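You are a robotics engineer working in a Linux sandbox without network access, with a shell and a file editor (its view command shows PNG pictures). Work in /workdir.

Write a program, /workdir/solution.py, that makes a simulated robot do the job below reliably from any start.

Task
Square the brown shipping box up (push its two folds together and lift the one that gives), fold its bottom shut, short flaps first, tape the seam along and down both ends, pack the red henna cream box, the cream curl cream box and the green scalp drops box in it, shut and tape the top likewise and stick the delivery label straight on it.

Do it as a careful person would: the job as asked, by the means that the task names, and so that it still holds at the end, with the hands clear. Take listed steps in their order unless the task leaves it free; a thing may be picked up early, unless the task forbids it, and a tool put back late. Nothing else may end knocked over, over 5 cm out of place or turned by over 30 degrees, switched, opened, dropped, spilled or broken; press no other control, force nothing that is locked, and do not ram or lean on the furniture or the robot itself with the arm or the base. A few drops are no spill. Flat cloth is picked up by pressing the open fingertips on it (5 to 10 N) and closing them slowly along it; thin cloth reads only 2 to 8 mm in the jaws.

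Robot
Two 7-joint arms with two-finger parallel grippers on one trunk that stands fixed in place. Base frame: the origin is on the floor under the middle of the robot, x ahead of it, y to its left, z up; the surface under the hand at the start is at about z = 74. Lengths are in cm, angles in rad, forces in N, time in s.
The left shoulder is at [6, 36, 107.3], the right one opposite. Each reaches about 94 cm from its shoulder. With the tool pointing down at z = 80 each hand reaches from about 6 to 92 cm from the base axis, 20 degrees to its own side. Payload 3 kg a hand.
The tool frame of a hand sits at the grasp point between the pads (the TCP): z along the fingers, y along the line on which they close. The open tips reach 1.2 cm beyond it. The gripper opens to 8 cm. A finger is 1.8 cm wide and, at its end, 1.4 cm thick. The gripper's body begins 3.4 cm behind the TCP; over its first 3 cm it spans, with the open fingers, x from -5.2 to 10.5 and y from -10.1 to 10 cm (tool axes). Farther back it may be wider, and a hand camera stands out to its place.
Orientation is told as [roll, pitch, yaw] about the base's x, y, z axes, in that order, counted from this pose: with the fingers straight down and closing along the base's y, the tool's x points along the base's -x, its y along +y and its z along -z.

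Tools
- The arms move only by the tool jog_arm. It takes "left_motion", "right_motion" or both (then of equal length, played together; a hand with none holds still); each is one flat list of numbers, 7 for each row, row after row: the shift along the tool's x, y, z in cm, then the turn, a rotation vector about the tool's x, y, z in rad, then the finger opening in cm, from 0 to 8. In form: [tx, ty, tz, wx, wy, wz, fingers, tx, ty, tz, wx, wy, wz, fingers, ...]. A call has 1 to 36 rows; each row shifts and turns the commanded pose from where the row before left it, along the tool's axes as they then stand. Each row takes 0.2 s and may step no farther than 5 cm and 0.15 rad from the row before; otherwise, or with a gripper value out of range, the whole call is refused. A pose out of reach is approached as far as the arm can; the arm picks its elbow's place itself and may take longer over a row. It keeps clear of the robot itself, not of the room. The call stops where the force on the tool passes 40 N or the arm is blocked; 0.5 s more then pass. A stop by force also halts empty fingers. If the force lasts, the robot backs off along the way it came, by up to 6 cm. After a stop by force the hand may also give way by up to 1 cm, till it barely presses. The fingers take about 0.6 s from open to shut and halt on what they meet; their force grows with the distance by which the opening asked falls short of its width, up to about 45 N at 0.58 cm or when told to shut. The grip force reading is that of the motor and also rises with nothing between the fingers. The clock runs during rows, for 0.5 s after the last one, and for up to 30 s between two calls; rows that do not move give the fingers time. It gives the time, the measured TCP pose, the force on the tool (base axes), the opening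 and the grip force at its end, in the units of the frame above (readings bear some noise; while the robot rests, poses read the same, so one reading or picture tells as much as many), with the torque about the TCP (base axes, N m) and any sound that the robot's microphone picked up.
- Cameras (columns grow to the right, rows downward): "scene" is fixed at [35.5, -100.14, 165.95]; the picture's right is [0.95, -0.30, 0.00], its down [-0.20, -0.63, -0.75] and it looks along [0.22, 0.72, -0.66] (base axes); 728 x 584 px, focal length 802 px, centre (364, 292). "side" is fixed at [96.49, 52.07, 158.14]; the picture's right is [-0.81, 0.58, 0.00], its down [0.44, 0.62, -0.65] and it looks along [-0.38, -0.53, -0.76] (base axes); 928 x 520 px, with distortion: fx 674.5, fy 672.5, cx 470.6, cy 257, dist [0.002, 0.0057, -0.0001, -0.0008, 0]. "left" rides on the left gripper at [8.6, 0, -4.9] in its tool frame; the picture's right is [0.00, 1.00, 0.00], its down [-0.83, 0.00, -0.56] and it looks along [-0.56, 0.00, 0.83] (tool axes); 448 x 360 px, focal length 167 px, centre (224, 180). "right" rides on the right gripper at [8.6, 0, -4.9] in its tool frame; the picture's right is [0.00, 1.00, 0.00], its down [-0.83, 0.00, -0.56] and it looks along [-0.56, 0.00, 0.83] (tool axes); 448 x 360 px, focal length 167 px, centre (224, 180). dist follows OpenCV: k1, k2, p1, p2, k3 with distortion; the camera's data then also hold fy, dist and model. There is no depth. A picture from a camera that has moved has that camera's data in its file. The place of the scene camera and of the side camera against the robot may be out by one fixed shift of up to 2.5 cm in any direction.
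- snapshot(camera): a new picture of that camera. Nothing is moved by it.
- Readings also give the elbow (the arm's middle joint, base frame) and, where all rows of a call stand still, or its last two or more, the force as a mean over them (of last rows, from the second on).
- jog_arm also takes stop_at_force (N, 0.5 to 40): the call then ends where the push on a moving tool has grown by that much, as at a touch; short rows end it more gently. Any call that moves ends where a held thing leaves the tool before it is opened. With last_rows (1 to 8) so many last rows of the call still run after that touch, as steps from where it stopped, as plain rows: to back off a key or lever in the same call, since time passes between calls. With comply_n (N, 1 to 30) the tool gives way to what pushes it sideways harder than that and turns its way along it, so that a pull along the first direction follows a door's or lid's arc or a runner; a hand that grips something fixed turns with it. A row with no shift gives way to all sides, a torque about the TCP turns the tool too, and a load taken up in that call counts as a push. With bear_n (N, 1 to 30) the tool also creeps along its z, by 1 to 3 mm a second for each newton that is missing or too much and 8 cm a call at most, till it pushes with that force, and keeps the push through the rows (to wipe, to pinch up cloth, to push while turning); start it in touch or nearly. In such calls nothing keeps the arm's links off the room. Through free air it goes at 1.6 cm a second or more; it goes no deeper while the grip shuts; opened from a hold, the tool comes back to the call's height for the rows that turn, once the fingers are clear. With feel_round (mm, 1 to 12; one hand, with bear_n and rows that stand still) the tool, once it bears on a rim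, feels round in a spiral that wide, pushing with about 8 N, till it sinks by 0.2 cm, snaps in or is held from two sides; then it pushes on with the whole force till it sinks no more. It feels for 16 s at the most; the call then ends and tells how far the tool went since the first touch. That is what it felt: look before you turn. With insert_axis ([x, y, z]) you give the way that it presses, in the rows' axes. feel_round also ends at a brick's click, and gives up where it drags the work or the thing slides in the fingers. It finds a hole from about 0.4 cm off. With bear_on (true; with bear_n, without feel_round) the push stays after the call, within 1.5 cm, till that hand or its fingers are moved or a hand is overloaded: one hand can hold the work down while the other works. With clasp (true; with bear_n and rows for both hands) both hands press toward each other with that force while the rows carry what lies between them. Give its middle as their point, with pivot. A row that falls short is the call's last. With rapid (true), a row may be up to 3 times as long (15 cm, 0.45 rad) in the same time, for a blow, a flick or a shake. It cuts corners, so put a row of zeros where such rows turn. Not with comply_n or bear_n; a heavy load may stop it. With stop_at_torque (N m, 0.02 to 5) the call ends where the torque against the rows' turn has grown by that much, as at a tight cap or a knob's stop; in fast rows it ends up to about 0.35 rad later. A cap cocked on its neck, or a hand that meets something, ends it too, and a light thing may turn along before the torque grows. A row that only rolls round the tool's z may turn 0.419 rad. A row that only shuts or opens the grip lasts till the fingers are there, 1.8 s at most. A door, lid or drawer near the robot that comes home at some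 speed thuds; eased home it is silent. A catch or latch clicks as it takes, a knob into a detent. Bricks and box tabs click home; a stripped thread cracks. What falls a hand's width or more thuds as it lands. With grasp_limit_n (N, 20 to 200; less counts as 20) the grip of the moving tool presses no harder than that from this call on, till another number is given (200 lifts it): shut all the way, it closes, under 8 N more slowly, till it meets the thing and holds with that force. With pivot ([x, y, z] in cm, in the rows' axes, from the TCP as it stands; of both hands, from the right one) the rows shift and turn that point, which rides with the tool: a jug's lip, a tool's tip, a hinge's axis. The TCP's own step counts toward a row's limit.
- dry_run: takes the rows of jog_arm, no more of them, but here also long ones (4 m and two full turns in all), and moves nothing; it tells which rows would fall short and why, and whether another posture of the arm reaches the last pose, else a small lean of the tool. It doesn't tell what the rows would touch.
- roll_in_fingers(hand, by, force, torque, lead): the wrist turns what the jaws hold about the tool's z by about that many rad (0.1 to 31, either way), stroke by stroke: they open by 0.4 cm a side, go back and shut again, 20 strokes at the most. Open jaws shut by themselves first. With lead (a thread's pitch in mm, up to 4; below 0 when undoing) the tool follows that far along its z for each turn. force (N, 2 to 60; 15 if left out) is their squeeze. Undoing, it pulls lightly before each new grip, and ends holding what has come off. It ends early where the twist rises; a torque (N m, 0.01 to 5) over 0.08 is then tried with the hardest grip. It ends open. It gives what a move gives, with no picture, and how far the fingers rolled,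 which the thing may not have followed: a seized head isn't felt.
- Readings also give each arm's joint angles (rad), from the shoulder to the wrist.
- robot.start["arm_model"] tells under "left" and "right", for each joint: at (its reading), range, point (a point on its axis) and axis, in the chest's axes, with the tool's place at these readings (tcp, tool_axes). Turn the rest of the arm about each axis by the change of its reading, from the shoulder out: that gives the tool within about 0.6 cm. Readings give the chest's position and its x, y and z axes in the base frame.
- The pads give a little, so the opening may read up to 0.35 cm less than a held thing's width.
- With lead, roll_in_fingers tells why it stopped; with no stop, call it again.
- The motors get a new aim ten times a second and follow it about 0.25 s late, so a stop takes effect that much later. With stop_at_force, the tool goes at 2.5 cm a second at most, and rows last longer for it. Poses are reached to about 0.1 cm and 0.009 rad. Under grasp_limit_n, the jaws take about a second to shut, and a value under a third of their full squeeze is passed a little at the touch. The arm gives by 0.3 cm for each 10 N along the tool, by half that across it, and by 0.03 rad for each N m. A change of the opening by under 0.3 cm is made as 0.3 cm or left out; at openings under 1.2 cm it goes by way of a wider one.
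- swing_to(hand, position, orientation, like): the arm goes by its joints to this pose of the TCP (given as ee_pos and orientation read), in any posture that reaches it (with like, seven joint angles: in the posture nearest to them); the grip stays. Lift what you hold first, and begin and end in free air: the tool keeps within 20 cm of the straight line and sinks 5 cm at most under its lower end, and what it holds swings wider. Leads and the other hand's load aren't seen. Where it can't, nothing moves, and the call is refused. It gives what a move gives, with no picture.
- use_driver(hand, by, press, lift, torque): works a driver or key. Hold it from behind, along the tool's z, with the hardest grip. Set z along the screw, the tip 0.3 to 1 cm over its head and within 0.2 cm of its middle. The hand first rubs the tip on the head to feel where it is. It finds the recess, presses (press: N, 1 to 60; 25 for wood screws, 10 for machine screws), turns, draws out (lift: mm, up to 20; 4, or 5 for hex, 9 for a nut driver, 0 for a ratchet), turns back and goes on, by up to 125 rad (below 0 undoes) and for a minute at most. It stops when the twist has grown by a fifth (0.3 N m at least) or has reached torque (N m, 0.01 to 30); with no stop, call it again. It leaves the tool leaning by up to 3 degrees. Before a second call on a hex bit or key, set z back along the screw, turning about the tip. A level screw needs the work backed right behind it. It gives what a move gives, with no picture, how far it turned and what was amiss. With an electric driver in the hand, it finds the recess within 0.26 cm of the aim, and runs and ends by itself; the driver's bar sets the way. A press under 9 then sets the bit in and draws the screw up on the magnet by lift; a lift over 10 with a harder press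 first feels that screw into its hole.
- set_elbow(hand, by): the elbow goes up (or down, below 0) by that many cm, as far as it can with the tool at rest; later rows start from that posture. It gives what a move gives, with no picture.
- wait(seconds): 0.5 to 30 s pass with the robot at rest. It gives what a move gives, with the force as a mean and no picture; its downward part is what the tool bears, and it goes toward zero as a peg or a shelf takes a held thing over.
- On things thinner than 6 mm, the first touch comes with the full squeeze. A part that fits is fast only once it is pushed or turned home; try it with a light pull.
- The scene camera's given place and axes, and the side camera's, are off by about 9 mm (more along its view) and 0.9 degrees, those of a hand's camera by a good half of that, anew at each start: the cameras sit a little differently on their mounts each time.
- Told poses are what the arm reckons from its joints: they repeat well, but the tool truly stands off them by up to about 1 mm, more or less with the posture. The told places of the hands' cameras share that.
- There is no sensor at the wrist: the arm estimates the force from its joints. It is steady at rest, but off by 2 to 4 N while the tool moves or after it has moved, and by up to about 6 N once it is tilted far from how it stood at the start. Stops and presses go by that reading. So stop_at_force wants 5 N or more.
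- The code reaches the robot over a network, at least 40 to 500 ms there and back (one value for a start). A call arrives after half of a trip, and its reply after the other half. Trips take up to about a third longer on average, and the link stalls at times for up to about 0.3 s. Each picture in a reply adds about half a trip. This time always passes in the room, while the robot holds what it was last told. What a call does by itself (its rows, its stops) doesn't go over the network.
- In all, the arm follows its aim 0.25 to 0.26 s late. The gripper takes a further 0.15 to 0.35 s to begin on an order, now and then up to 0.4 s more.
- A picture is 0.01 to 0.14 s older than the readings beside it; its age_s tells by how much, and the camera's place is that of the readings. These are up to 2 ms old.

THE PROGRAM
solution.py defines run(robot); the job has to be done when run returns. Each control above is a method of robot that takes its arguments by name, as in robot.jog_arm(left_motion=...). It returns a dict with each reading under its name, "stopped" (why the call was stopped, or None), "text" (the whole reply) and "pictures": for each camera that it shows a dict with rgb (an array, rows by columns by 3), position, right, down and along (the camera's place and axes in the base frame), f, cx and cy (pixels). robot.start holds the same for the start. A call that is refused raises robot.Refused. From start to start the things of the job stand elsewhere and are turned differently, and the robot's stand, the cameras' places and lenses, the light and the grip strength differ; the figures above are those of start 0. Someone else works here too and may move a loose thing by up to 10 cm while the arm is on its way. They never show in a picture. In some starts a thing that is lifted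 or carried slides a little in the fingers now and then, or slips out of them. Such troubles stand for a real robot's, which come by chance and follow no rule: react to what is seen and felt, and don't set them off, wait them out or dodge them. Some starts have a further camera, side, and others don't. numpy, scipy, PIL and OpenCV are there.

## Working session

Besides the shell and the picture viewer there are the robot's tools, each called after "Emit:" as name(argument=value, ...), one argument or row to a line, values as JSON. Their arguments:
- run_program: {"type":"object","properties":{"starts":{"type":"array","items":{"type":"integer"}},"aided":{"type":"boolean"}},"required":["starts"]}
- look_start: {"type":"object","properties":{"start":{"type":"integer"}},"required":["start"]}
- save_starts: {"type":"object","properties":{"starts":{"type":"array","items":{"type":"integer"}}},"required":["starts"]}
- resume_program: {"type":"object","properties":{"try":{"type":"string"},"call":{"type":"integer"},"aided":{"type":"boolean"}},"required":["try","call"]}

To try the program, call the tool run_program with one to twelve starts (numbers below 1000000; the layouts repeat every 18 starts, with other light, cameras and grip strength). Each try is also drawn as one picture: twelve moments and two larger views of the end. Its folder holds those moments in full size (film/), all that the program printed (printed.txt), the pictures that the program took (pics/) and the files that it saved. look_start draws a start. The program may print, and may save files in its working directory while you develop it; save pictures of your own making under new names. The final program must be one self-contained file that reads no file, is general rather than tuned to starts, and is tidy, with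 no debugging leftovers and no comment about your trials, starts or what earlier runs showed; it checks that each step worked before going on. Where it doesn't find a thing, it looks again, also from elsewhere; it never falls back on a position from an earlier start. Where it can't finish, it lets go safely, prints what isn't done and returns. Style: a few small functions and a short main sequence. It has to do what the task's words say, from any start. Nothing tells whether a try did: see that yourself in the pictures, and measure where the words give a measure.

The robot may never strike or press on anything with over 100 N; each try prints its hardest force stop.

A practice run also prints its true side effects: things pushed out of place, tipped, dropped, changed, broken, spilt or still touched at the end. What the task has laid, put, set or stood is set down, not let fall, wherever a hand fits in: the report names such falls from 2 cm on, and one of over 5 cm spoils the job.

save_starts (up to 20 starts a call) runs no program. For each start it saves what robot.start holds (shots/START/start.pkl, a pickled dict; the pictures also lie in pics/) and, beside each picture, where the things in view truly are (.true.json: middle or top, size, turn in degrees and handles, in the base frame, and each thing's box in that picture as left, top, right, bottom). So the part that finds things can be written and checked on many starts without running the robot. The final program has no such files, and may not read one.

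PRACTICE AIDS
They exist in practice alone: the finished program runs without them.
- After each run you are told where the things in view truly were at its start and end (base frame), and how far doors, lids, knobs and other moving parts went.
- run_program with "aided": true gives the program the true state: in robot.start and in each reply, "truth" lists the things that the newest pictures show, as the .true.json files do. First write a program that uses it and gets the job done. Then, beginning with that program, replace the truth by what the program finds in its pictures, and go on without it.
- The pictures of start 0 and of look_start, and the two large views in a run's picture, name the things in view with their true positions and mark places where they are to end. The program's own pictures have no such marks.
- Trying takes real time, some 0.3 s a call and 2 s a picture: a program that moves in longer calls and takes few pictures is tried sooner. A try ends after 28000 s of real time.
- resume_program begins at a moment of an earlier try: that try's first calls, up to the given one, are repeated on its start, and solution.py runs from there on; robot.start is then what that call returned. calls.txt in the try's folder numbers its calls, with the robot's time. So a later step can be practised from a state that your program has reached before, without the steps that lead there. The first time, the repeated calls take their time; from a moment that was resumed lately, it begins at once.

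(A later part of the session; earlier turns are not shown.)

```bash
cd /workdir && cat src/d_plan.py src/e_steps.py
```

```text
# ---------------------------------------------------------------- planning where things go

# Footprints are lists of rectangles (x from, x to, y from, y to), each in the frame of its thing.
FLAT = [(-20.5, 20.5, -13.6, 13.6)]
GUN = [(-10, 3, -1.2, 1.2), (3, 14.5, -4.7, 8), (14.5, 21, -4.7, 1)]
FALLEN_GUN = [(-10, 3, -1.2, 1.2), (3, 14.5, -6, 6), (14.5, 21, -3, 3)]
GUN_HAND = [(-4, 6, -10.2, 10.2), (-11, -4, -3, 3)]
FOREARM = [(-20, 7, -7, 7)]
PRESSING_HAND = [(-3.2, 5.2, -10.2, 10.2), (-10.5, -3.2, -3, 3)]
FEEDER = [(-3.4, 8.6, -5.9, 5.9), (-5.7, -3.4, -3.8, 3.8)]
LABEL_HAND = [(-21, -5.7, -5, 5), (-12, -4, -11, 11)]
GRIP_OFFSET = 2.65                      # a carton is held this far off its middle, so that the hand fits in the box
CARTON_HAND = [(-.8, 7.8, -10.2, 10.2), (-7.9, -.8, -3, 3)]
SQUARING_HANDS = [(-29.2, 26.3, -10.2, 10.2), (-36.5, 33.5, -2.5, 2.5)]
SQUARING_FINGERS = [(-29.5, 24, -4.5, 4.5), (-35.5, -17, -20.5, -10.5)]
BOX = [(-12.4, 12.4, -8.9, 8.9)]
FLIPPING = [(-14.5, 14.5, -22, 22), (-18, 18, -9, 9)]
TAPING = [(-36, 19, -4, 4), *BOX]
FOLD_YAW, TAPE_YAW, PACK_YAW = -25, 30, -19


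def carton_print(name, fingers=False):
    length, width, _ = CARTONS[name]
    return [(GRIP_OFFSET - 1, GRIP_OFFSET + 1, -width / 2 - 2.3, width / 2 + 2.3) if fingers
            else (-length / 2, length / 2, -width / 2, width / 2)]


def covered(pose, footprint):
    """The cells of the map under a footprint."""
    x, y, _ = np.moveaxis(Frame(*pose).local(level(0)), -1, 0)
    return np.any([(a < x) & (x < b) & (c < y) & (y < d) for a, b, c, d in footprint], 0)


def clearance(taken):
    """A map of the distance from the cells that are taken, negative within them."""
    return CELL * (distance_transform_edt(~taken) - distance_transform_edt(taken))


def crowding(room, poses, footprint, margin):
    """How far a footprint at each of the poses comes within the margin of what a clearance map shows."""
    points = np.concatenate([(np.linspace(a, b, int((b - a) / 2.5) + 2)[:, None]
                              + 1j * np.linspace(c, d, int((d - c) / 2.5) + 2)).ravel() for a, b, c, d in footprint])
    at = (poses[..., :2] - CORNER) @ [[1], [1j]] + np.exp(1j * np.radians(poses[..., 2:])) * points
    return np.maximum(margin - map_coordinates(room, [at.real / CELL, at.imag / CELL], order=1, mode="nearest").min(-1), 0)


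def turned(poses, yaw):
    return poses * (1, 1, 0) + (0, 0, yaw)


def overreach(hand, poses, least, most):
    distance = norm(poses[..., :2] - SHOULDER[hand], axis=-1)
    return np.maximum(np.maximum(least - distance, distance - most), 0)


def map_room(bot, views):
    """Maps how far each place is from an obstacle (room), from that or the table's edge (table), and the same without the gun (bare)."""
    part, count = share(views, "table", level(TABLE))
    gun, feeder = covered(bot.place["gun"], GUN), covered(bot.place["label"], FEEDER)
    loose = np.any([gun, covered(bot.place["flat"], FLAT)] + [covered(bot.place[n], carton_print(n)) for n in CARTONS], 0)
    free = (part * count > np.minimum(count / 2, 1.5)) | (clearance(loose) < 1.5)
    free = cv2.morphologyEx(free.astype(np.uint8), cv2.MORPH_CLOSE, np.ones((11, 11))) > 0
    bot.bare, bot.table = clearance(feeder | ~free), clearance(gun | feeder | ~free)
    bot.room = clearance(gun | feeder | ~free & (GRID[..., 0] > 62))


def choose_work_place(bot):
    """Where the box is to stand, and at which yaw it is to be turned over."""
    poses = block(range(47, 58), range(-23, -7), (PACK_YAW, -8, 4))
    cost = (crowding(bot.room, poses, FLIPPING, 2) + crowding(bot.table, poses, [(-14, 14, -9, 9)], 1)
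            + overreach("left", poses, 0, 71.5) / 2)
    return poses[(10 * cost + norm((poses - (55, -15, PACK_YAW)) * (1, .7, .2), axis=1)).argmin()]


def choose_taping_place(bot):
    """Where the tape gun has room at both ends of the box."""
    poses = block(range(53, 61), range(-25, -12), (TAPE_YAW,))
    cost = crowding(bot.room, poses, TAPING, 3) + overreach("right", poses, 52, 99) + overreach("left", poses, 0, 75) / 2
    return poses[(10 * cost + norm(poses[:, :2] - (55.5, -16), axis=1)).argmin()]


def label_hand(bot):
    """The left hand takes the label unless that is too far for it."""
    return "right" if overreach("left", Frame(*bot.place["label"]).world((-20, 0, 0)), 0, 78) else "left"


def choose_label_place(bot):
    """Where the shut box leaves room for the hand that takes the label."""
    now, yaws = bot.place["box"][:3], range(-35, 31 if label_hand(bot) == "left" else -19, 5)
    poses = block(range(46, 59), range(-28, -9), yaws)
    room = np.minimum(bot.table, clearance(covered(bot.place["label"], LABEL_HAND)))
    cost = crowding(room, poses, BOX, 2.5) + overreach("left", poses, 0, 75) / 2
    return poses[(10 * cost + norm((poses - now) * (1, 1, .1), axis=1)).argmin()]


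def choose_box_path(bot, start, goal):
    """The poses through which the standing box gets to a goal by turns and two moves across its length."""
    paths = []
    for one, two in itertools.product((start[2], goal[2], FOLD_YAW, TAPE_YAW), repeat=2):
        across = np.array([rz(one)[:, 1], rz(two)[:, 1]])
        lengths = np.linalg.solve(across @ across.T + .01 * np.eye(2), across @ (goal - start))
        middle, end = start + np.cumsum(lengths[:, None] * across, 0)
        stops = [start, turned(start, one), turned(middle, one), turned(middle, two), turned(end, two), turned(end, goal[2])]
        paths.append(np.linspace(stops[:-1], stops[1:], 7, axis=1).reshape(-1, 3))
    paths = np.array(paths)
    cost = crowding(bot.room, paths, BOX, 3) + crowding(bot.table, paths, BOX, 0) + overreach("left", paths, 0, 81)
    length = norm(np.diff(paths, axis=1) * (1, 1, .15), axis=2).sum(1)
    return paths[(10 * cost.max(1) + 25 * np.maximum(norm(paths[:, -1] - goal, axis=1) - 1.2, 0) + length).argmin()]


def choose_flat_path(bot):
    """The poses through which the flat box is slid to where both hands have room to square it up."""
    start = bot.place["flat"]
    goals = block(range(49, 64), range(-30, -6), range(-105, -79, 5))
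    wrists = goals[:, :2] + 37.6 * np.c_[cos(goals[:, 2] - 100), sin(goals[:, 2] - 100)]    # of the hand that stands it up
    cost = (crowding(bot.table, goals, FLAT, 1) + crowding(bot.room, goals, FLAT, 3.5) + crowding(bot.room, goals, SQUARING_HANDS, 1.5)
            + overreach("right", wrists, 15.5, 99))
    goal = goals[(10 * cost + norm((goals - (58, -23, -95)) * (1, .5, .15), axis=1)).argmin()]
    stops = block(range(42, 70, 2), range(-40, -7, 2), np.linspace(start[2], goal[2], 5))
    paths = np.concatenate([np.linspace(start, stops, 8, axis=1), np.linspace(stops, goal, 8, axis=1)[:, 1:]], 1)
    cost = crowding(bot.room, paths, FLAT, 2.5) ** 2 + crowding(bot.table, paths, FLAT, -7) ** 2
    length = norm(np.diff(paths, axis=1) * (1, 1, .3), axis=2).sum(1)
    return paths[(10 * cost.sum(1) + length).argmin()]


def work_zone(bot, path):
    """The cells that have to be free of cartons."""
    shifts = [*choose_box_path(bot, turned(bot.work, FOLD_YAW), bot.taping), *choose_box_path(bot, bot.taping, bot.work)]
    prints = [(path[-1], SQUARING_FINGERS), (bot.work, FLIPPING), (bot.taping, TAPING),
              *[(pose, FLAT) for pose in path], *[(pose, BOX) for pose in shifts]]
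    return np.any([covered(*item) for item in prints], 0)


def neighbours(bot, name, flat=True):
    """A clearance map of the other things that lie loose on the table."""
    prints = {"box": BOX, **{other: carton_print(other) for other in CARTONS}, **({"flat": FLAT} if flat else {})}
    others = [covered(bot.place[other][:3], prints[other]) for other in prints if other != name and other in bot.place]
    return clearance(np.any(others, 0))


def grasp_cost(bot, name, poses, margin=0):
    """How badly the left hand fits round a carton at poses whose yaw is the hand's."""
    return (crowding(bot.room, poses, CARTON_HAND, margin + .6)
            + crowding(neighbours(bot, name, False), poses, carton_print(name, True), margin)
            + np.maximum(abs(poses[:, 2] - WRIST["left"]) - 135, 0) / 5 + overreach("left", poses, 26, 78))


def choose_grasp(bot, name):
    """The carton's pose with the yaw that the hand is to take, and whether the hand fits there."""
    poses = np.array([turned(bot.place[name], wrap(bot.place[name][2] + half, WRIST["left"])) for half in (0, 180)])
    cost = grasp_cost(bot, name, poses)
    best = (cost + abs(poses[:, 2] - WRIST["left"]) / 1000).argmin()
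    return poses[best], cost[best] < .3


def choose_nudge(bot, name):
    """A short slide that takes a carton to where the hand fits round it."""
    start, shifts = bot.place[name], block(range(-12, 13), range(-12, 13), (0,))
    paths = np.linspace(start, start + shifts, 8, axis=1)
    cost = (crowding(np.minimum(bot.table, neighbours(bot, name)), paths, carton_print(name), .5).sum(1)
            + grasp_cost(bot, name, choose_grasp(bot, name)[0] + shifts, 1.5))
    return paths[(5 * cost + norm(shifts, axis=1)).argmin()]


def choose_gun_path(bot, rest):
    """A slide, as short as may be, that takes a fallen gun to where the right arm has room to grip it."""
    start, others = bot.place[rest], neighbours(bot, rest)
    goals, room = start + block(range(-30, 21, 2), range(-24, 21, 2), range(-60, 61, 30)), np.minimum(bot.bare, others)
    wrists = np.c_[goals[:, :2] - 7 * np.c_[cos(goals[:, 2]), sin(goals[:, 2])], np.zeros(len(goals))]
    paths = np.linspace(start, goals, 8, axis=1)
    cost = (crowding(room, paths, FALLEN_GUN, 0).mean(1) + crowding(room, goals, GUN_HAND, 1.5) + crowding(others, wrists, FOREARM, 2)
            + overreach("right", goals, 30, 76) + np.maximum(abs(wrap(goals[:, 2] - WRIST["right"])) - 130, 0) / 20)
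    return paths[(10 * cost + norm((goals - start) * (1, 1, .2), axis=1)).argmin()]


def choose_parking(bot, name, zone):
    """A place for a carton outside the work zone."""
    poses, footprint = block(np.arange(34, 76, 1.5), np.arange(4, 48, 1.5), range(-150, 1, 30)), carton_print(name)
    cost = (crowding(bot.table, poses, footprint, 3) + crowding(clearance(zone), poses, footprint, 2.5)
            + crowding(neighbours(bot, name), poses, footprint, 4) + grasp_cost(bot, name, poses, 1)
            + overreach("left", poses, 37, 99))
    return poses[(20 * cost + norm((poses - (52, 18, -90)) * (1, 1, .05), axis=1)).argmin()]


# ---------------------------------------------------------------- finding things

SURVEY = [((48, 25, 108, 0), (48, -48, 108, 0)), ((54, 12, 101, 80), (60, -30, 101, -80)), ((62, 3, 106, 0), (62, -40, 106, 0)),
          ((60, 12, 100, -90), (60, -42, 100, 90)), ((56, 8, 98, -170), (58, -33, 98, 170))]


def tour(bot, lift):
    """Pictures of the table from a round of poses, as (hand, picture)."""
    pictures = []
    for poses in SURVEY:
        bot.go(*[bot.above(hand, vec(x, y, z + lift), yaw, 8) for hand, (x, y, z, yaw) in zip(HANDS, poses)], step=4.5)
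        pictures += [(hand, bot.picture(hand)) for hand in HANDS]
    return pictures


def locate(views, name, near=None, enough=.55):
    """Of the places that look like a thing, the one where its shape fits best. Gives the fit's quality and the pose."""
    fits = []
    for pose in search(views, *PATTERNS[name], near):
        (pose,), (quality,) = fit(views, [MODELS[name]], [orient_flat(views, pose) if name == "flat" else pose], WIDE)
        fits.append((quality, pose))
        if quality >= enough:
            break
    return max(fits, key=lambda result: result[0])


def survey(bot):
    """Finds everything on the table, calibrates the hand cameras on it and chooses where to work."""
    pictures = tour(bot, 4 * bot.attempt)
    bot.colour = {hand: table_colour([picture for side, picture in pictures if side == hand]) for hand in HANDS}
    views = [View(hand, picture, bot.colour[hand], bot.mount[hand]) for hand, picture in pictures]
    models = [MODELS[name] for name in THINGS]
    poses, qualities = fit(views, models, [locate(views, name, enough=0)[1] for name in THINGS], calibrate=True)
    if qualities.min() < .55:
        poses, qualities = fit(views, models, [locate(views, name)[1] for name in THINGS], calibrate=True)
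    if qualities.min() < .4:
        raise Trouble("not everything on the table was recognised")
    bot.place = dict(zip(THINGS, poses))
    map_room(bot, views)
    bot.work, bot.taping = choose_work_place(bot), choose_taping_place(bot)


def find(bot, name, views):
    """Updates the place of a thing from new views. Tells by how much it has shifted."""
    before = bot.place[name]
    (pose,), (quality,) = fit(views, [MODELS[name]], [before])
    if quality < .55:
        quality, pose = max((quality, pose), locate(views, name, before), key=lambda result: result[0])
    if quality < {"label": .8, "gun": .5}.get(name, .35):
        raise Trouble(f"the {name} is not where it was")
    bot.place[name] = pose
    return norm(pose[:2] - before[:2]) + abs(wrap(pose[2] - before[2], 0, 180)) / 10


def look_around(bot):
    return [View(hand, picture, bot.colour[hand], bot.mount[hand]) for hand, picture in tour(bot, 6)]


def find_again(bot, names):
    """Looks for things all over the table."""
    views = look_around(bot)
    for name in names:
        bot.place[name] = locate(views, name)[1]
        find(bot, name, views)


def watch(bot, centre, height):
    """Views of a place from both sides."""
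    def watching(hand):
        position, yaw = vec(centre[0] - 3, centre[1] + 21.5 * SIDE[hand], height), -83 * SIDE[hand]
        return [bot.above(hand, position, yaw)[0], (position, rz(yaw) @ ry(-22) @ down(), 8)]

    bot.go(*[[bot.raised(hand, height - 4)] for hand in HANDS])
    bot.go(*map(watching, HANDS))
    return bot.look(*HANDS)


def find_box(bot, rims=None):
    """Measures the box, trying the heights of its rim that are possible. Gives the views."""
    pose, rims = bot.place["box"], rims or [bot.rim]
    for lift in (0, 5):
        views = watch(bot, pose, (rims[-1] or ON_FLAPS) + 18.5 + lift)
        trials = [(rim, np.r_[pose[:6], angle, angle] if rim else np.r_[pose[:3], angle, pose[4:]])
                  for rim in rims for angle in ((0, 50, 90) if rim else (12, 40, 65, 87))]
        quality, pose, rim = max(((*fit_box(views, *trial), trial[0]) for trial in trials), key=lambda result: result[0])
        note(bot, "box", views, quality, pose, rim)
        if quality > .45:
            bot.place["box"], bot.rim = pose, rim
            return views
        pose = np.r_[pose[:2], bot.place["box"][2:]]
    raise Trouble("the box was not recognised")


def close_in(bot, name, stance, heights):
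    """Comes down over a thing by stages and looks at each, starting anew if the thing has been moved.

    stance gives (position, yaw, gap) for each hand that is to work on the thing.
    """
    for _ in range(5):
        bot.go(**{hand: [bot.raised(hand, position[2] + heights[0])] for hand, (position, _, _) in stance().items()})
        for height in heights:
            routes = {hand: bot.above(hand, position + (0, 0, height), *rest) for hand, (position, *rest) in stance().items()}
            bot.go(**routes)
            if find(bot, name, bot.look(*routes)) > 1.5:
                break
        else:
            return {hand: (position, down(yaw), gap) for hand, (position, yaw, gap) in stance().items()}
    raise Trouble(f"the {name} does not stay in its place")


# ---------------------------------------------------------------- making room

def slide(bot, hand, name, plan, spot, gap, force, heights, turn=None):
    """Presses the fingertips on a spot of a thing and slides it through the poses that plan gives.

    turn is the hand's yaw against the thing's; unless it is given, the fingertips stand along the thing.
    """
    def pressing(pose, turn):
        return Frame(*pose, TABLE).world(spot) + (0, 0, 1.7), pose[2] + turn, gap

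    middle = plan()[:, 2].mean()
    turn = wrap(middle + 90, WRIST[hand], 180) - middle if turn is None else turn
    over = close_in(bot, name, lambda: {hand: pressing(bot.place[name], turn)}, heights)[hand]
    bot.go(**{hand: [over]}, step=2)
    bot.go(**{hand: [(over[0] - (0, 0, 1.3), None, None)]}, step=.06, stop_at_force=5)
    path = plan()
    bot.go(**{hand: [grip(gap)] * 4}, bear_n=force)
    height = bot.aim[hand][0][2]
    route = [(vec(*position[:2], height), down(yaw), gap) for position, yaw, _ in (pressing(pose, turn) for pose in path)]
    bot.go(**{hand: route}, step=1.5, turn=5, bear_n=force)
    bot.place[name] = path[-1]
    bot.go(**{hand: [bot.raised(hand, height + heights[0])]})
    bot.take_pose(hand)
    find(bot, name, bot.look(hand))


def holding_carton(name, pose, depth):
    """Where the left hand holds a carton at a pose, with its grasp point at a depth under the top."""
    return Frame(*pose, TABLE).world((GRIP_OFFSET, 0, CARTONS[name][2] - depth)), pose[2], CARTONS[name][1] + 1.7


def pick(bot, name, depth):
    """Takes a carton with the left hand and lifts it."""
    (_, width, height), bot.depth = CARTONS[name], depth
    bot.go(right=bot.above("right", HOME["right"], 0))
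    for _ in range(3):
        if not choose_grasp(bot, name)[1]:
            slide(bot, "left", name, lambda: choose_nudge(bot, name), (0, 0, height), 4, 6, (14, 7))
        yaw = choose_grasp(bot, name)[0][2]
        grasp = close_in(bot, name, lambda: {"left": holding_carton(
            name, turned(bot.place[name], wrap(bot.place[name][2], yaw, 180)), depth)}, (16, 7.5))["left"]
        if choose_grasp(bot, name)[1]:
            break
    bot.go([(grasp[0] + (0, 0, depth + 2), *grasp[1:])], step=2.5)
    if bot.go([grasp], stop_at_force=7):
        raise Trouble(f"the fingers did not pass the {name} carton")
    bot.go([grip(0)] * 3, grasp_limit_n=20)
    if not height - .6 < bot.read("left", "finger_gap") < width + .6:       # it may have fallen on its side
        raise Trouble(f"the {name} carton was not gripped")
    bot.holding = name
    bot.go([bot.raised("left", TABLE + 14)], step=2.5)
    note(bot, "held_" + name, bot.look("left"))


def release(bot, hand, gap):
    bot.holding = None
    bot.go(**{hand: [grip(gap)] * 3})


def set_aside(bot, name):
    """Sets the carton in the hand down where it is out of the way."""
    pose = choose_parking(bot, name, bot.zone)
    position, yaw, gap = holding_carton(name, pose, bot.depth)
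    bot.go([bot.raised("left", bot.rim + 15 if bot.rim else TABLE + 12)], step=2.5)
    bot.go(bot.above("left", vec(*position[:2], bot.aim["left"][0][2]), yaw) + [(position + (0, 0, 2.5), None, None)], step=3)
    bot.go([(position, None, None)], stop_at_force=6)
    release(bot, "left", gap)
    bot.place[name] = pose
    bot.go([bot.raised("left", TABLE + 18)])
    find(bot, name, bot.look("left"))


def make_room(bot):
    """Sets the cartons that are in the way aside and slides the flat box to where it can be squared up."""
    if bot.attempt:
        find_again(bot, ["flat", *CARTONS])
    for _ in range(8):
        path = choose_flat_path(bot)
        bot.zone = work_zone(bot, path)
        in_way = [name for name in CARTONS if crowding(clearance(bot.zone), bot.place[name], carton_print(name), .7)]
        if in_way:
            name = max(in_way, key=lambda name: bot.place[name][1] + 99 * choose_grasp(bot, name)[1])
            pick(bot, name, .9)
            set_aside(bot, name)
        elif norm((path[-1] - path[0]) * (1, 1, .3)) > 1.8:
            bot.go(bot.above("left", HOME["left"], 0))
            slide(bot, "right", "flat", lambda: choose_flat_path(bot), (3, 0, 1.4), 8, 12, (24, 14))
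        else:
            return
    raise Trouble("the flat box could not be brought into place")


# ---------------------------------------------------------------- squaring up

PUSHES = [(0, 1.15), (8, 1.1), (14, .7), (20, .4), (30, .2), (40, .1), *[(angle, 0) for angle in range(50, 91, 10)]]


def lying(bot):
    """The frame of the box on its side, as that of the flat box, and how far it stands open."""
    if "flat" in bot.place:
        return Frame(*bot.place["flat"], TABLE), 0
    *pose, skew = bot.place["box"][:4]
    return Frame(*Frame(*pose).world((8.5 - WALL * sin(skew), 0, 0))[:2], pose[2], TABLE), 90 - skew


def bend_flap(bot, flat):
    """While the right hand holds the box open, the end of the left hand's body bends a short flap in."""
    def bending(angle, back=0.):
        return flat.tip(vec(-21.5 - back, -5.7, 3.5) + rz(angle) @ (0, -6.5, 0), down(90 + 1.25 * angle), (0, -10.1, 0))

    # Leaning past square, the box is held open by the right hand alone. Its flap swings in only nearer to square.
    bot.go(right=[flat(3.3, 0, 14.2), flat(3.3, 0, 13.4)], step=.4)
    bot.go(right=[grip(5)] * 5, bear_n=23, bear_on=True)
    bot.go([flat(-28.5, 0, 5.2), flat(-33.5, 0, 8), flat(-34, -12.4, 8, down(90), 0), flat(-33.5, -12.2, 5.5)])
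    if bot.go([bending(0, 1.5)], stop_at_force=12):
        raise Trouble("something lies beside the flap")
    bot.go([bending(0)])
    bot.go(right=[(bot.aim["right"][0] + .8 * flat.axes[:, 0], None, None), grip(5)], step=.3, bear_n=22, bear_on=True)
    bot.go([bending(angle) for angle in range(10, 61, 10)] + [grip(0)] * 5, step=.7)
    bot.go([bending(30, 1), bending(0, 2)], step=1.5)
    bot.go([flat(-34, -12, 27)], [flat(5.5, 0, 16.5), flat(10, 0, 27)], step=2)
    bot.take_pose("right")


def square_up(bot):
    """Pushes the folds together, lifts the one that gives, and bends a short flap in to keep the box open."""
    def pushing(side, angle, push, height=0):
        """As the box opens, the body of the left hand takes over from its fingers, and rises to keep the wrist clear."""
        rise = max(angle - 50, 0) / 20
        x, z = ((-20.5 + push - max(.8, 5.2 - ((5 + rise) * cos(angle) - .3) / max(sin(angle), .1)), 1.5 + rise) if side > 0 else
                (4.35 + 17 * cos(angle) - push, max(1.5, .9 + 17 * sin(angle) - rise / 2)))
        return lying(bot)[0](x, 0, z + height, down(90 - 90 * side), 5)

    if "flat" in bot.place:
        close_in(bot, "flat", lambda: {hand: (pushing(SIDE[hand], 0, -1.2)[0], bot.place["flat"][2] + 90 - 90 * SIDE[hand], 5)
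                                       for hand in HANDS}, (24, 16))
    else:
        find_box(bot)
        bot.both(pushing, [(lying(bot)[1], -3, 22)])
    flat, opened = lying(bot)
    bot.both(pushing, [(opened, -1.2)], step=1.5)
    bot.place.pop("flat", None)
    bot.place["box"] = vec(*flat.world((-8.5 + WALL * cos(opened), 0, 0))[:2], flat.yaw, 90 - opened, 0, 0, 0, 0)
    try:
        bot.both(pushing, [(opened, np.interp(opened, *zip(*PUSHES)))], step=.5)
        bot.both(pushing, [step for step in PUSHES if step[0] > opened], step=.8)
        bot.place["box"] = vec(*flat.world((-8.5, 0, 0))[:2], flat.yaw, 12, 26, 0, 0, 0)
        bend_flap(bot, flat)
    except Trouble:
        bot.go(right=[flat(23, 0, 17)])     # lets the box sink back in its place
        raise
    find_box(bot)
    if bot.place["box"][3] > 24:
        raise Trouble("the box did not stay open")


def stand_up(bot):
    """Takes the open box by a bottom flap and stands it on its top flaps."""
    def carrying(centre, yaw, height, pitch):
        return Frame(*centre, yaw, TABLE + height)(*rx(-pitch) @ vec(0, -11.55, rise), rx(90 - pitch) @ down())

    if bot.attempt:
        find_box(bot, (None, ON_FLAPS))
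        if bot.rim:
            return
        if bot.place["box"][3] > 24:
            square_up(bot)
    middle, yaw, rise = bot.place["box"][:2], bot.place["box"][2], WALL * cos(bot.place["box"][3])
    top = Frame(*middle, yaw, TABLE + 2 * rise + .3)
    bot.go(bot.above("left", top.world((-13, -15.5, 17)), yaw, 6), bot.above("right", HOME["right"], 0))
    bot.go([top(-14, -13.5, 12, rx(60) @ down()), top(-14, -16, 0, rx(90) @ down()), top(0, -16, 0)])
    bot.go([top(0, -11.55, 0)], step=2)
    bot.go([grip(0)] * 3, grasp_limit_n=200)
    if not .1 < bot.read("left", "finger_gap") < .7:
        release(bot, "left", 6)
        raise Trouble("the flap was not gripped")
    bot.holding = "box"
    upright = bot.work[:2] + ((rz(FOLD_YAW) - rz(yaw)) @ (0, rise, 0))[:2]
    bot.go([carrying(middle, yaw, 14.5, 12), carrying(.7 * middle + .3 * upright, yaw, 21, 45), carrying(upright, yaw, 22, 90),
            carrying(bot.work[:2], FOLD_YAW, 22, 90), carrying(bot.work[:2], FOLD_YAW, 16.5, 90)], step=2.5, turn=7)
    bot.go([carrying(bot.work[:2], FOLD_YAW, 13.4, 90)], stop_at_force=7)
    release(bot, "left", 3)
    bot.go([bot.raised("left", TABLE + 38)])
    bot.place["box"][:3], bot.rim = turned(bot.work, FOLD_YAW), ON_FLAPS
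    find_box(bot)
```

```bash
cd /workdir && cat src/f_box.py src/g_main.py
```

```text
# ---------------------------------------------------------------- folding and moving the standing box

def box_frame(bot):
    return Frame(*bot.place["box"][:3], bot.rim)


def folded(bot):
    """Whether both long flaps lean in."""
    return bot.place["box"][6:].min() > 33


def fold_short_flaps(bot):
    """Each hand bends a short flap well past level, so that it stays down."""
    def tucking(side, inward, height, shear=0., gap=8):
        stagger = 2.6 * skew * np.clip(1.2 - inward / 5, 0, 1)
        return box(-side * (END + 5.52 - inward + stagger), -side * (2.6 - 4 * skew * shear), height,
                   ry(-8 * side) @ down(-90 * side), gap)

    box, skew = box_frame(bot), sin(bot.place["box"][3])
    bot.both(tucking, [(-1.5, 12.5), (-1.5, 5.75)])
    bot.both(tucking, [(.3, 5.75), (2.6, 5), (4.3, 3.85, .1), (5.5, 2.55, .3), (6.1, 1.45, .5), (6.3, .75, .7), (6.3, 0, .7),
                       (6.3, -1.35, .4), (6.3, -2.6)], step=.7)
    bot.both(tucking, [(6.3, -2.6, 0, gap) for gap in np.linspace(7, 2.6, 6)])
    bot.wait(2)
    bot.both(tucking, [(6.3, -2.6, 0, 6), (6.3, 3.5), (3, 12.5)])
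    bot.place["box"][3:6] = 0, 90, 90


def fold_long_flaps(bot):
    """The hands press both long flaps down at once, so that the box stays in place."""
    def pressing(side, inward, height):
        return box.tip((0, side * (WALL - inward), height), rx(-35 * side) @ down(-90 * side), (-.9, 0, 1.2), 8)

    box = box_frame(bot)
    bot.both(pressing, [(-7, 12), (-2.5, 7)])
    if bot.both(pressing, [(.3, 7), (3, 6.3), (4.7, 5), (5.5, 3), (5.7, 1.8)], step=1, stop_at_force=20):
        raise Trouble("the long flaps jammed")
    bot.both(pressing, [(5.7, 1.25)], step=.5)
    bot.wait(3)
    bot.both(pressing, [(4, 4), (0, 8), (-6, 10)])


def fold_flaps(bot):
    """Folds the upper flaps in, short ones first."""
    bring_box(bot, turned(bot.work, FOLD_YAW), (4, 8))
    if bot.place["box"][6:].max() < 33:
        fold_short_flaps(bot)
        find_box(bot)
    fold_long_flaps(bot)
    find_box(bot)
    if not folded(bot):
        raise Trouble("the long flaps were not folded")


def shift_box(bot, goal):
    """Takes the box between the fingertips, which slip along its walls, and slides it toward a goal."""
    def clasping(side, x, y, yaw, out=-.1, lift=0.):
        lean = rx(-15 * side) if folded(bot) else ry(15) @ rx(-47 * side)
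        return Frame(x, y, yaw, bot.rim).tip((0, side * (8.85 + out), lift - 2.3), lean @ down(-90 * side), (-.9, 0, 1.2), 5)

    start, *path, end = choose_box_path(bot, bot.place["box"][:3], goal)
    bot.both(clasping, [(*start, 9, 12), (*start, 3.5, 3), (*start, 2)])
    bot.both(clasping, [start], step=.5)
    bot.both(clasping, [new for old, new in zip([start, *path], path) if norm(new - old) > .01] + [end], step=2, turn=6)
    bot.both(clasping, [(*end, 2.5), (*end, 5, 6), (*end, 9, 12)])
    bot.place["box"][:3] = end


def bring_box(bot, goal, within=(3, 5)):
    """Looks at the box and shifts it till it stands at the goal. Gives its frame."""
    for _ in range(4):
        find_box(bot)
        box = box_frame(bot)
        if norm(box.origin[:2] - goal[:2]) < within[0] and abs(box.yaw - goal[2]) < within[1]:
            return box
        shift_box(bot, goal)
    raise Trouble("the box could not be brought into place")


def roll(bot, grasp, yaw, corners, goal):
    """Clasps the long walls at a point and rolls the box over its end by a quarter turn. Gives the point's new place."""
    def clasping(side, point, angle, out=-.45):
        return Frame(*point[:2], yaw, point[2]).tip((0, side * (8.85 + out), 0), ry(angle - 90) @ rx(-73 * side) @ down(90 * side),
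                                                    (.9, 0, 1.2), 5)

    def carried(angle, gap):
        return vec(*grasp[:2] + (goal - grasp[:2]) * angle / 90, TABLE + gap - (corners @ ry(angle).T)[:, 2].min()), angle

    end = carried(90, 0)[0]
    bot.both(clasping, [(grasp + (0, 0, 3), 0, 4), (grasp, 0, 1.5)])
    bot.both(clasping, [(grasp, 0)], step=.5)
    bot.both(clasping, [carried(angle, 1.5) for angle in range(0, 91, 15)], step=2, turn=6)
    bot.both(clasping, [(end, 90)], step=.5)
    bot.both(clasping, [(end, 90, 2), (end + (0, 0, 5), 90, 4)])
    return end


def turn_over(bot):
    """Stands the box on its taped bottom by two quarter turns."""
    restore_gun(bot)
    box = bring_box(bot, bot.work)
    grasp, shift = box.world((0, 0, -5.05)), 2.5 * box.axes[:, 0]
    for hand, like in zip(HANDS, ([0, .7, .4, 2.1, 1.9, 1.1, -1], [-.3, .5, .1, 2.3, 1.7, 1.4, -1])):
        side = SIDE[hand]
        bot.swing(hand, *box.tip((0, side * 17, 7), ry(-60) @ rx(-73 * side) @ down(90 * side), (.9, 0, 1.2))[:2], like)
    grasp = roll(bot, grasp, box.yaw, block((-12.4, 12.4), (0,), (5.4, -13.6)), bot.work[:2] + shift[:2])
    roll(bot, grasp - shift, box.yaw, block((7.9, -11.1), (0,), (-12.4, 12.4)), bot.work[:2])
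    bot.go(*[[(bot.aim[hand][0] + (0, 8 * SIDE[hand], 10), None, 8)] for hand in HANDS])
    bot.home(*HANDS)
    bot.place["box"], bot.rim = vec(*bot.work[:2], box.yaw, 0, 0, 0, 0, 0), UPRIGHT
    find_box(bot)


# ---------------------------------------------------------------- taping

# The hand holds the gun close to the roll and leans back, which lays more of the pads along the handle.
GUN_GRASP, GUN_LEAN = (1.2, 0, 2.9), ry(-17)
GUN_WAY = vec(58, -52, 104)                                 # between its place and the box
ROLLER = vec(GUN_GRASP[0] - 19.5, -3.4, 0) @ GUN_LEAN       # in the tool frame


def holding_gun(bot, height, gap=None, rest="gun"):
    """The hand's pose at a height over the gun's place on the table."""
    rolled, pitch, level = RESTS.get(rest, (0, 0, GUN_GRASP[2]))
    along = -.4 if rolled else GUN_GRASP[0]                 # unless the gun's plate is underneath, the fingers pass behind it
    return Frame(*bot.place[rest], TABLE + level + height)(*ry(-pitch) @ (along, 0, 0), ry(-pitch / 2) @ down() @ GUN_LEAN, gap)


def take_gun(bot, rest="gun"):
    """Grips the gun's handle from above and lifts it to beside the box."""
    width, hover = 3.6 if rest == "gun on its back" else 2.1, (22, 13) if rest == "gun" else (27, 14)
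    close_in(bot, rest, lambda: {"right": (holding_gun(bot, 0, None, rest)[0], wrap(bot.place[rest][2], WRIST["right"]), 6)}, hover)
    position, axes, _ = holding_gun(bot, 0, None, rest)
    bot.go(right=[(position - 12 * axes[:, 2], axes, width + 2.4)])
    bot.gun_astray = True
    if bot.go(right=[(position, None, None)], stop_at_force=8):
        raise Trouble("the fingers did not pass the tape gun's handle")
    bot.go(right=[grip(0)] * 3, grasp_limit_n=200)
    if abs(bot.read("right", "finger_gap") - width) > .5:
        release(bot, "right", 6)
        raise Trouble("the tape gun was not gripped")
    bot.holding = "gun"
    bot.go(right=[bot.raised("right", TABLE + (14 if rest == "gun" else 30))], step=2.5)
    bot.go(right=[(position, axes @ GUN_LEAN, None) for position, axes, _ in bot.above("right", GUN_WAY, 0)])


def put_gun_back(bot):
    bot.go(right=[(GUN_WAY, down() @ GUN_LEAN, None), holding_gun(bot, 12)])
    bot.go(right=[holding_gun(bot, 1.5)], step=1)
    bot.go(right=[holding_gun(bot, 0)], stop_at_force=10)
    release(bot, "right", 4.5)
    bot.go(right=[bot.raised("right", TABLE + 22)])
    find(bot, "gun", bot.look("right"))
    bot.gun_astray = False


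def find_fallen_gun(bot):
    """Looks for the gun all over the table, then from three sides. Tells how it lies."""
    views, pose = look_around(bot), None
    for yaws in ((-50, 50, 150), ()):
        quality, pose, rest = max(((*locate(views, rest, pose, .7), rest) for rest in RESTS), key=lambda result: result[0])
        log("    rest", rest, quality, fm(pose))
        note(bot, "rest", views)
        views = []
        for yaw in yaws:
            bot.go(right=bot.above("right", Frame(*pose, TABLE).world((4, 0, 30)) - rz(yaw) @ (4, 0, 0), yaw))
            views += bot.look("right")
    if quality < .4:
        raise Trouble("the tape gun was not found")
    bot.place[rest] = pose
    return rest


def free_gun(bot, rest):
    """Slides a fallen gun away from whatever keeps the hand from its handle."""
    pose, path = bot.place[rest], choose_gun_path(bot, rest)
    if norm(path[-1] - path[0]) > 0:
        spot = (*resting(rest, ROLL).mean(0)[:2], resting(rest, ROLL)[:, 2].max() + .3)
        hands = turned(Frame(*pose).world(spot), 0) + block((0,), (0,), range(-90, 181, 15))
        cost = crowding(np.minimum(bot.bare, neighbours(bot, rest)), hands, PRESSING_HAND, 1) + abs(hands[:, 2]) / 200
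        slide(bot, "right", rest, lambda: choose_gun_path(bot, rest), spot, 2, 10, (22, 12), hands[cost.argmin(), 2] - pose[2])


def roll_gun(bot, angle):
    """Lets the gun go close over the table, rolled about its handle."""
    rolled = rx(angle) @ down() @ GUN_LEAN
    bot.go(right=[(vec(48, -50, TABLE + 20), None, None), (vec(48, -50, TABLE + 13), rolled, None)], step=2.5)
    bot.go(right=[(vec(48, -50, TABLE + 6.5), None, None)], stop_at_force=7)
    release(bot, "right", 8)
    bot.go(right=[(bot.aim["right"][0] - 6 * rolled[:, 2], None, None), (HOME["right"], down(), None)], step=2)


def restore_gun(bot):
    """Brings a gun that has fallen back to its place. If it lies the wrong way up, it is first rolled on by quarter turns."""
    for _ in range(5):
        if not bot.gun_astray:
            return
        rest = find_fallen_gun(bot)
        free_gun(bot, rest)
        take_gun(bot, rest)
        if rest == "fallen gun":
            put_gun_back(bot)
        else:
            roll_gun(bot, 80 if rest == "gun upside down" else 45)
    raise Trouble("the tape gun could not be turned the right way up")


def run_gun(bot, box):
    """The left hand holds the flaps shut while the gun runs up the far end, along the seam and down the near end."""
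    def rolling(*steps):
        return [box.tip((x, y, z), ry(-lean - 90) @ rx(-90) @ GUN_LEAN, roller) for x, z, lean, y in ((*step, 0)[:4] for step in steps)]

    roller = ROLLER
    bot.go([box(-9, 10, 14, ry(-8) @ down(), 8), box(-9, 0, 12), box(-9, 0, 7)])
    bot.go([box(-9, 0, .9)], step=1)
    bot.go(right=rolling((0, 0, 15, -24), (8, 4, 20, -10), (15.5, 3, 18), (14.5, -4.2, 8)), step=3, turn=7)
    # A weak grip presses the roller hard enough only while the gun keeps giving way in it.
    give = np.interp(bot.read("right", "grip_force"), (24, 36), (2.4, 0))
    bot.go(right=rolling((12.3, -4.2, 8), (12.1 - give, -.3, 8)), step=1.4)
    bot.go(right=rolling((13.4, 0, 8), (13.3, 1.8, 6), (12.5, 2.9, 4), (11.3, 2.9, 4)), step=.8)
    if not bot.go(right=rolling((11.3, 0, 4)), step=.3, stop_at_force=8):
        raise Trouble("the tape gun has slid in the fingers")
    position, axes = bot.pose("right")
    roller = ROLLER - vec(box.local(position + axes @ ROLLER)[2] - 1.65, 0, 0) @ GUN_LEAN       # as felt on the top
    log("    roller", fm(box.local(position + axes @ ROLLER), 2))
    bot.go([box(-9, 0, .9)], rolling((11.2, 1.15, 4), (2.5, 1.15, 4)), step=1)
    bot.go([box(-9, 0, 5), box(-9, 12, 8, rx(-15) @ down(-45)), box(-2, 10, 5, rx(-17) @ down(-90)), box(-1, 7.6, 2.5)])
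    bot.go([box(-1, 7.6, .95)], step=.5)
    bot.go(right=rolling((-11.9, 1.15, 4), (-12.8, 1.5, 10), (-13.4, 1.3, 28), (-13.8, .8, 46), (-13.9, .2, 65), (-13.8, -.3, 84)), step=1, turn=7)
    bot.go(right=rolling((-12.8, -.4, 84), (-12.75, -3.6, 84)), step=.8)
    bot.go(right=rolling((-14, -3.6, 80), (-16, -3.6, 58), (-18.5, -3.6, 25), (-19, -3.6, 10), (-19, 3, 10)), step=1, turn=7)
    bot.go([box(-1, 10, 8), box(-1, 20, 16)], rolling((-10, 3, 15, -22)), step=3)


def tape(bot):
    if bot.attempt and is_taped(bot):
        return
    restore_gun(bot)
    bot.home(*HANDS)
    box = bring_box(bot, bot.taping, (2.5, 5))
    bot.home(*HANDS)
    take_gun(bot)
    run_gun(bot, box)
    put_gun_back(bot)
    if not is_taped(bot):
        raise Trouble("the tape does not run along the seam and down both ends")


def shows_tape(views, box, points):
    """Whether the box is yellower at nearly all of the points than beside them."""
    found = np.zeros(len(points), bool)
    for view in views:
        pixels = np.array([view.project(box.world(points + (0, y, 0))) for y in (0, -5, 5)])
        yellow = sample(np.log(view.rgb[..., 0] / view.rgb[..., 2]), pixels)
        found |= (yellow[0] > yellow[1:].max(0) + .17) & view.shows(pixels).all(0)
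    return found.mean() > .85


def is_taped(bot):
    """Looks at the seam and at both ends."""
    views = find_box(bot)
    box = box_frame(bot)
    if bot.place["box"][6:].min() < 78 or not shows_tape(views, box, block(range(-11, 12), (0,), (.25,))):
        return False
    bot.go([box(-12, 12, 16, down(-45)), box(-22, 2, 14, down(-30))], bot.above("right", HOME["right"] - (0, 12, 0), 0))
    near = shows_tape(bot.look("left"), box, block((-12.4,), (-1, 0, 1), (-1, -2, -3)))
    bot.go([box(-12, 12, 16, down(-45)), box(-2, 20, 16, down(-90))], [box(10, -22, 16, down(60)), box(18, -7, 14, down(135))])
    far = shows_tape(bot.look("right"), box, block((12.4,), (-1, 0, 1), (-1, -2, -3)))
    bot.go(right=[box(10, -22, 16, down(60))])
    log("    taped", near, far, *bot.sounds)
    return near and far


# ---------------------------------------------------------------- packing and labelling

# Where each carton goes: along the box, its roll, and the height of what it is laid on, from the rim.
SLOTS = {"green": (-2.85, 14, -9.75), "cream": (2.1, -4, -9.2), "red": (0, 0, -6)}
LABEL_Y = -4.1                          # the label lies beside the seam


def packed(bot, name):
    """Looks into the box for a carton."""
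    box, (x, _, floor) = box_frame(bot), SLOTS[name]
    bot.go([bot.raised("left", bot.rim + 13)])
    bot.go(bot.above("left", box.world((0, -GRIP_OFFSET, 13)), box.yaw - 90))
    views = bot.look("left")
    note(bot, "packed", views)
    model = rigid("white" if name == "cream" else name, carton_block(name) + (0, 0, bot.rim + floor - TABLE))
    (pose,), (quality,) = fit(views, [model], [vec(*box.world((x, 0, 0))[:2], box.yaw + 90)], WIDE)
    log("    packed", fm(box.local([*pose[:2], 0])[:2]), fm(pose[2] - box.yaw), quality)
    return quality > .5 or share(views, name, box.world(block(range(-10, 11), range(-6, 7), (floor + 3,))))[0].mean() > .04


def pack_carton(bot, name):
    """Lays a carton across the box, between the short flaps' reach."""
    (_, width, height), (x, roll_angle, floor), depth = CARTONS[name], SLOTS[name], .5
    box = bring_box(bot, turned(bot.work, PACK_YAW))
    if bot.attempt:
        if packed(bot, name):
            return
        find_again(bot, [name])
    pick(bot, name, depth)
    tilted = ry(roll_angle) @ down(-90)
    middle = vec(x, 0, floor + (height * tilted[2, 2] * -1 + width * abs(tilted[2, 1])) / 2)
    x, y, z = middle + tilted @ vec(-GRIP_OFFSET, 0, depth - height / 2)
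    bot.go([bot.raised("left", bot.rim + 15)])
    bot.go(bot.above("left", box.world((0, y, 15)), box.yaw - 90))
    note(bot, "held_" + name, bot.look("left"))
    bot.go([box(0, y, 7)])
    box.origin[:2] += (bot.aim["left"][0] - bot.pose("left")[0])[:2]        # makes up for what the arm falls short by
    bot.go([box(0, y, 2), box(.6 * x, y, z + 4.5, tilted), box(x, y, z + 2.5)], step=1.5)
    bot.go([box(x, y, z)], stop_at_force=7)
    if bot.aim["left"][0][2] > bot.rim + z + 2:
        raise Trouble(f"the {name} carton did not go in")
    release(bot, "left", width + .8)
    del bot.place[name]
    bot.go([box(*(x, y, z) - 3.5 * tilted[:, 2]), box(0, y, 3, down(-90))], step=1.5)
    if not packed(bot, name):
        raise Trouble(f"the {name} carton does not lie in the box")


def take_label(bot):
    """Pinches the end of the label that overhangs the feeder, rising as the jaws bend it up, and lifts it off."""
    def pinching(x, height, gap=None, lean=42):
        return Frame(*bot.place["label"], TABLE + 7.5).tip((x - 5.7, 0, height), ry(-lean) @ down(-90 * SIDE[hand]), (0, 0, 1.2), gap)

    hand = label_hand(bot)
    bot.home(*HANDS)
    bot.go(**{hand: [pinching(-9, 17, 3.4, 25)]})
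    for _ in range(3):
        bot.go(**{hand: [pinching(-1, 9)]})
        if find(bot, "label", bot.look(hand)) < 1:
            break
    bot.go(**{hand: [pinching(-1, .3), pinching(1.9, .3)]}, step=1.2)
    bot.go(**{hand: [grip(1.8), grip(1.8), pinching(2.1, 2), grip(1.8)]}, step=.6)
    bot.holding = "label"
    bot.go(**{hand: [grip(0)] * 3}, grasp_limit_n=200)
    bot.go(**{hand: [pinching(2.1, 4), pinching(2.1, 8), pinching(-2, 15, lean=50)]}, step=1)
    views = bot.look(hand)
    note(bot, "label", views)
    if share(views, "white", Frame(*bot.place["label"], TABLE).world(block(range(-2, 5), range(-3, 4), (7.5,))))[0].mean() > .35:
        bot.holding = None
        raise Trouble("the label stayed on the feeder")


def lay_label(bot):
    """Lays the label along one half of the top, far end first."""
    def laying(x, height, pitch, gap=None):
        return box_frame(bot).tip((x, LABEL_Y, height + .3), ry(pitch - 90) @ down(-90 * SIDE[hand]), (0, 0, 1.2), gap)

    hand = label_hand(bot)
    bot.go(**{hand: [bot.raised(hand, TABLE + 23), laying(-1, 14, 50), laying(-.9, 8, 35)]}, step=3)
    bot.go(**{hand: [laying(-.8, 6.8, 36), laying(-1.9, 5.5, 45), laying(-2.6, 4, 52), laying(-3, 2.4, 58), laying(-3.2, 2, 64)]}, step=.7)
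    del bot.place["label"]
    release(bot, hand, 2)
    bot.go(**{hand: [grip(2), grip(2), laying(-5.5, 2.3, 64), laying(-8, 4, 64), laying(-10, 8, 64), laying(-8, 14, 90)]}, step=1.2)


def stick_label(bot):
    """Puts the label on the box, looks where it lies and presses it on."""
    if "label" in bot.place:
        bring_box(bot, choose_label_place(bot))
        take_label(bot)
        lay_label(bot)
    bot.home(*HANDS)
    box = box_frame(bot)
    bot.go(right=[box(0, LABEL_Y, 15, down(), 3.5), box(0, LABEL_Y, 9)])
    views, model = bot.look("right"), rigid("white", LABEL + (0, 0, bot.rim + .3 - TABLE))
    note(bot, "label", views)
    (pose,), (quality,) = fit(views, [model], [vec(*box.world((0, LABEL_Y, 0))[:2], box.yaw)], (25, *WIDE))
    log("    label", fm(box.local([*pose[:2], 0])[:2]), fm(pose[2] - box.yaw), quality)
    if quality < .5:
        raise Trouble("the label does not lie on the box")
    label = Frame(*pose, bot.rim)
    for x in (0, 2.3, 4.6, -2.3, -4.6):
        bot.go(right=[label(x, 0, 2.3)])
        bot.go(right=[label(x, 0, .3)], stop_at_force=7)
        bot.go(right=[label(x, 0, 2.8)])
    if abs(label.yaw - box.yaw) > 6:
        raise Trouble("the label is not straight")


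# ---------------------------------------------------------------- the job

def let_go(bot):
    """Sets down what is held and takes the hands clear."""
    if bot.holding in CARTONS:
        set_aside(bot, bot.holding)
    elif bot.holding == "gun":
        with suppress(Trouble):
            bot.go([bot.raised("left", bot.rim + 16)], [(bot.aim["right"][0] + (0, 0, 9), None, None)], step=2)
        bot.home(*HANDS)
        put_gun_back(bot)
    elif bot.holding == "label":
        lay_label(bot)
    elif bot.holding == "box":
        bot.go([(bot.aim["left"][0] - (0, 0, 12), None, None)], stop_at_force=7)
        release(bot, "left", 6)
    bot.holding = None
    with suppress(Trouble):
        bot.go(*[[(position - 5 * axes[:, 2], None, None)] for position, axes, _ in bot.aim.values()], step=1.5)
    with suppress(Trouble):
        bot.go(*[[bot.raised(hand, TABLE + 34), grip(8)] for hand in HANDS], step=3)
    bot.home(*HANDS)


def attempt(bot, step):
    """Tries a step up to five times, letting go after each failure. Tells whether it worked."""
    for bot.attempt in range(5):
        for action in (step, let_go, let_go):
            try:
                action(bot)
                if action is step:
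                    return True
                break
            except (Trouble, bot.robot.Refused) as trouble:
                print("trouble:", trouble)
    return False


STEPS = [("finding the things", survey), ("making room", make_room), ("squaring up", square_up), ("standing the box", stand_up),
         ("folding the bottom", fold_flaps), ("taping the bottom", tape), ("turning the box over", turn_over),
         *[(f"packing the {name} carton", lambda bot, name=name: pack_carton(bot, name)) for name in SLOTS],
         ("folding the top", fold_flaps), ("taping the top", tape), ("the label", stick_label),
         ("putting the tape gun back", restore_gun)]


def run(robot):
    bot = Bot(robot)
    for number, (_, step) in enumerate(STEPS):
        if not attempt(bot, step):
            print("Not done:", ", ".join(name for name, _ in STEPS[number:]))
            return
    attempt(bot, let_go)
```

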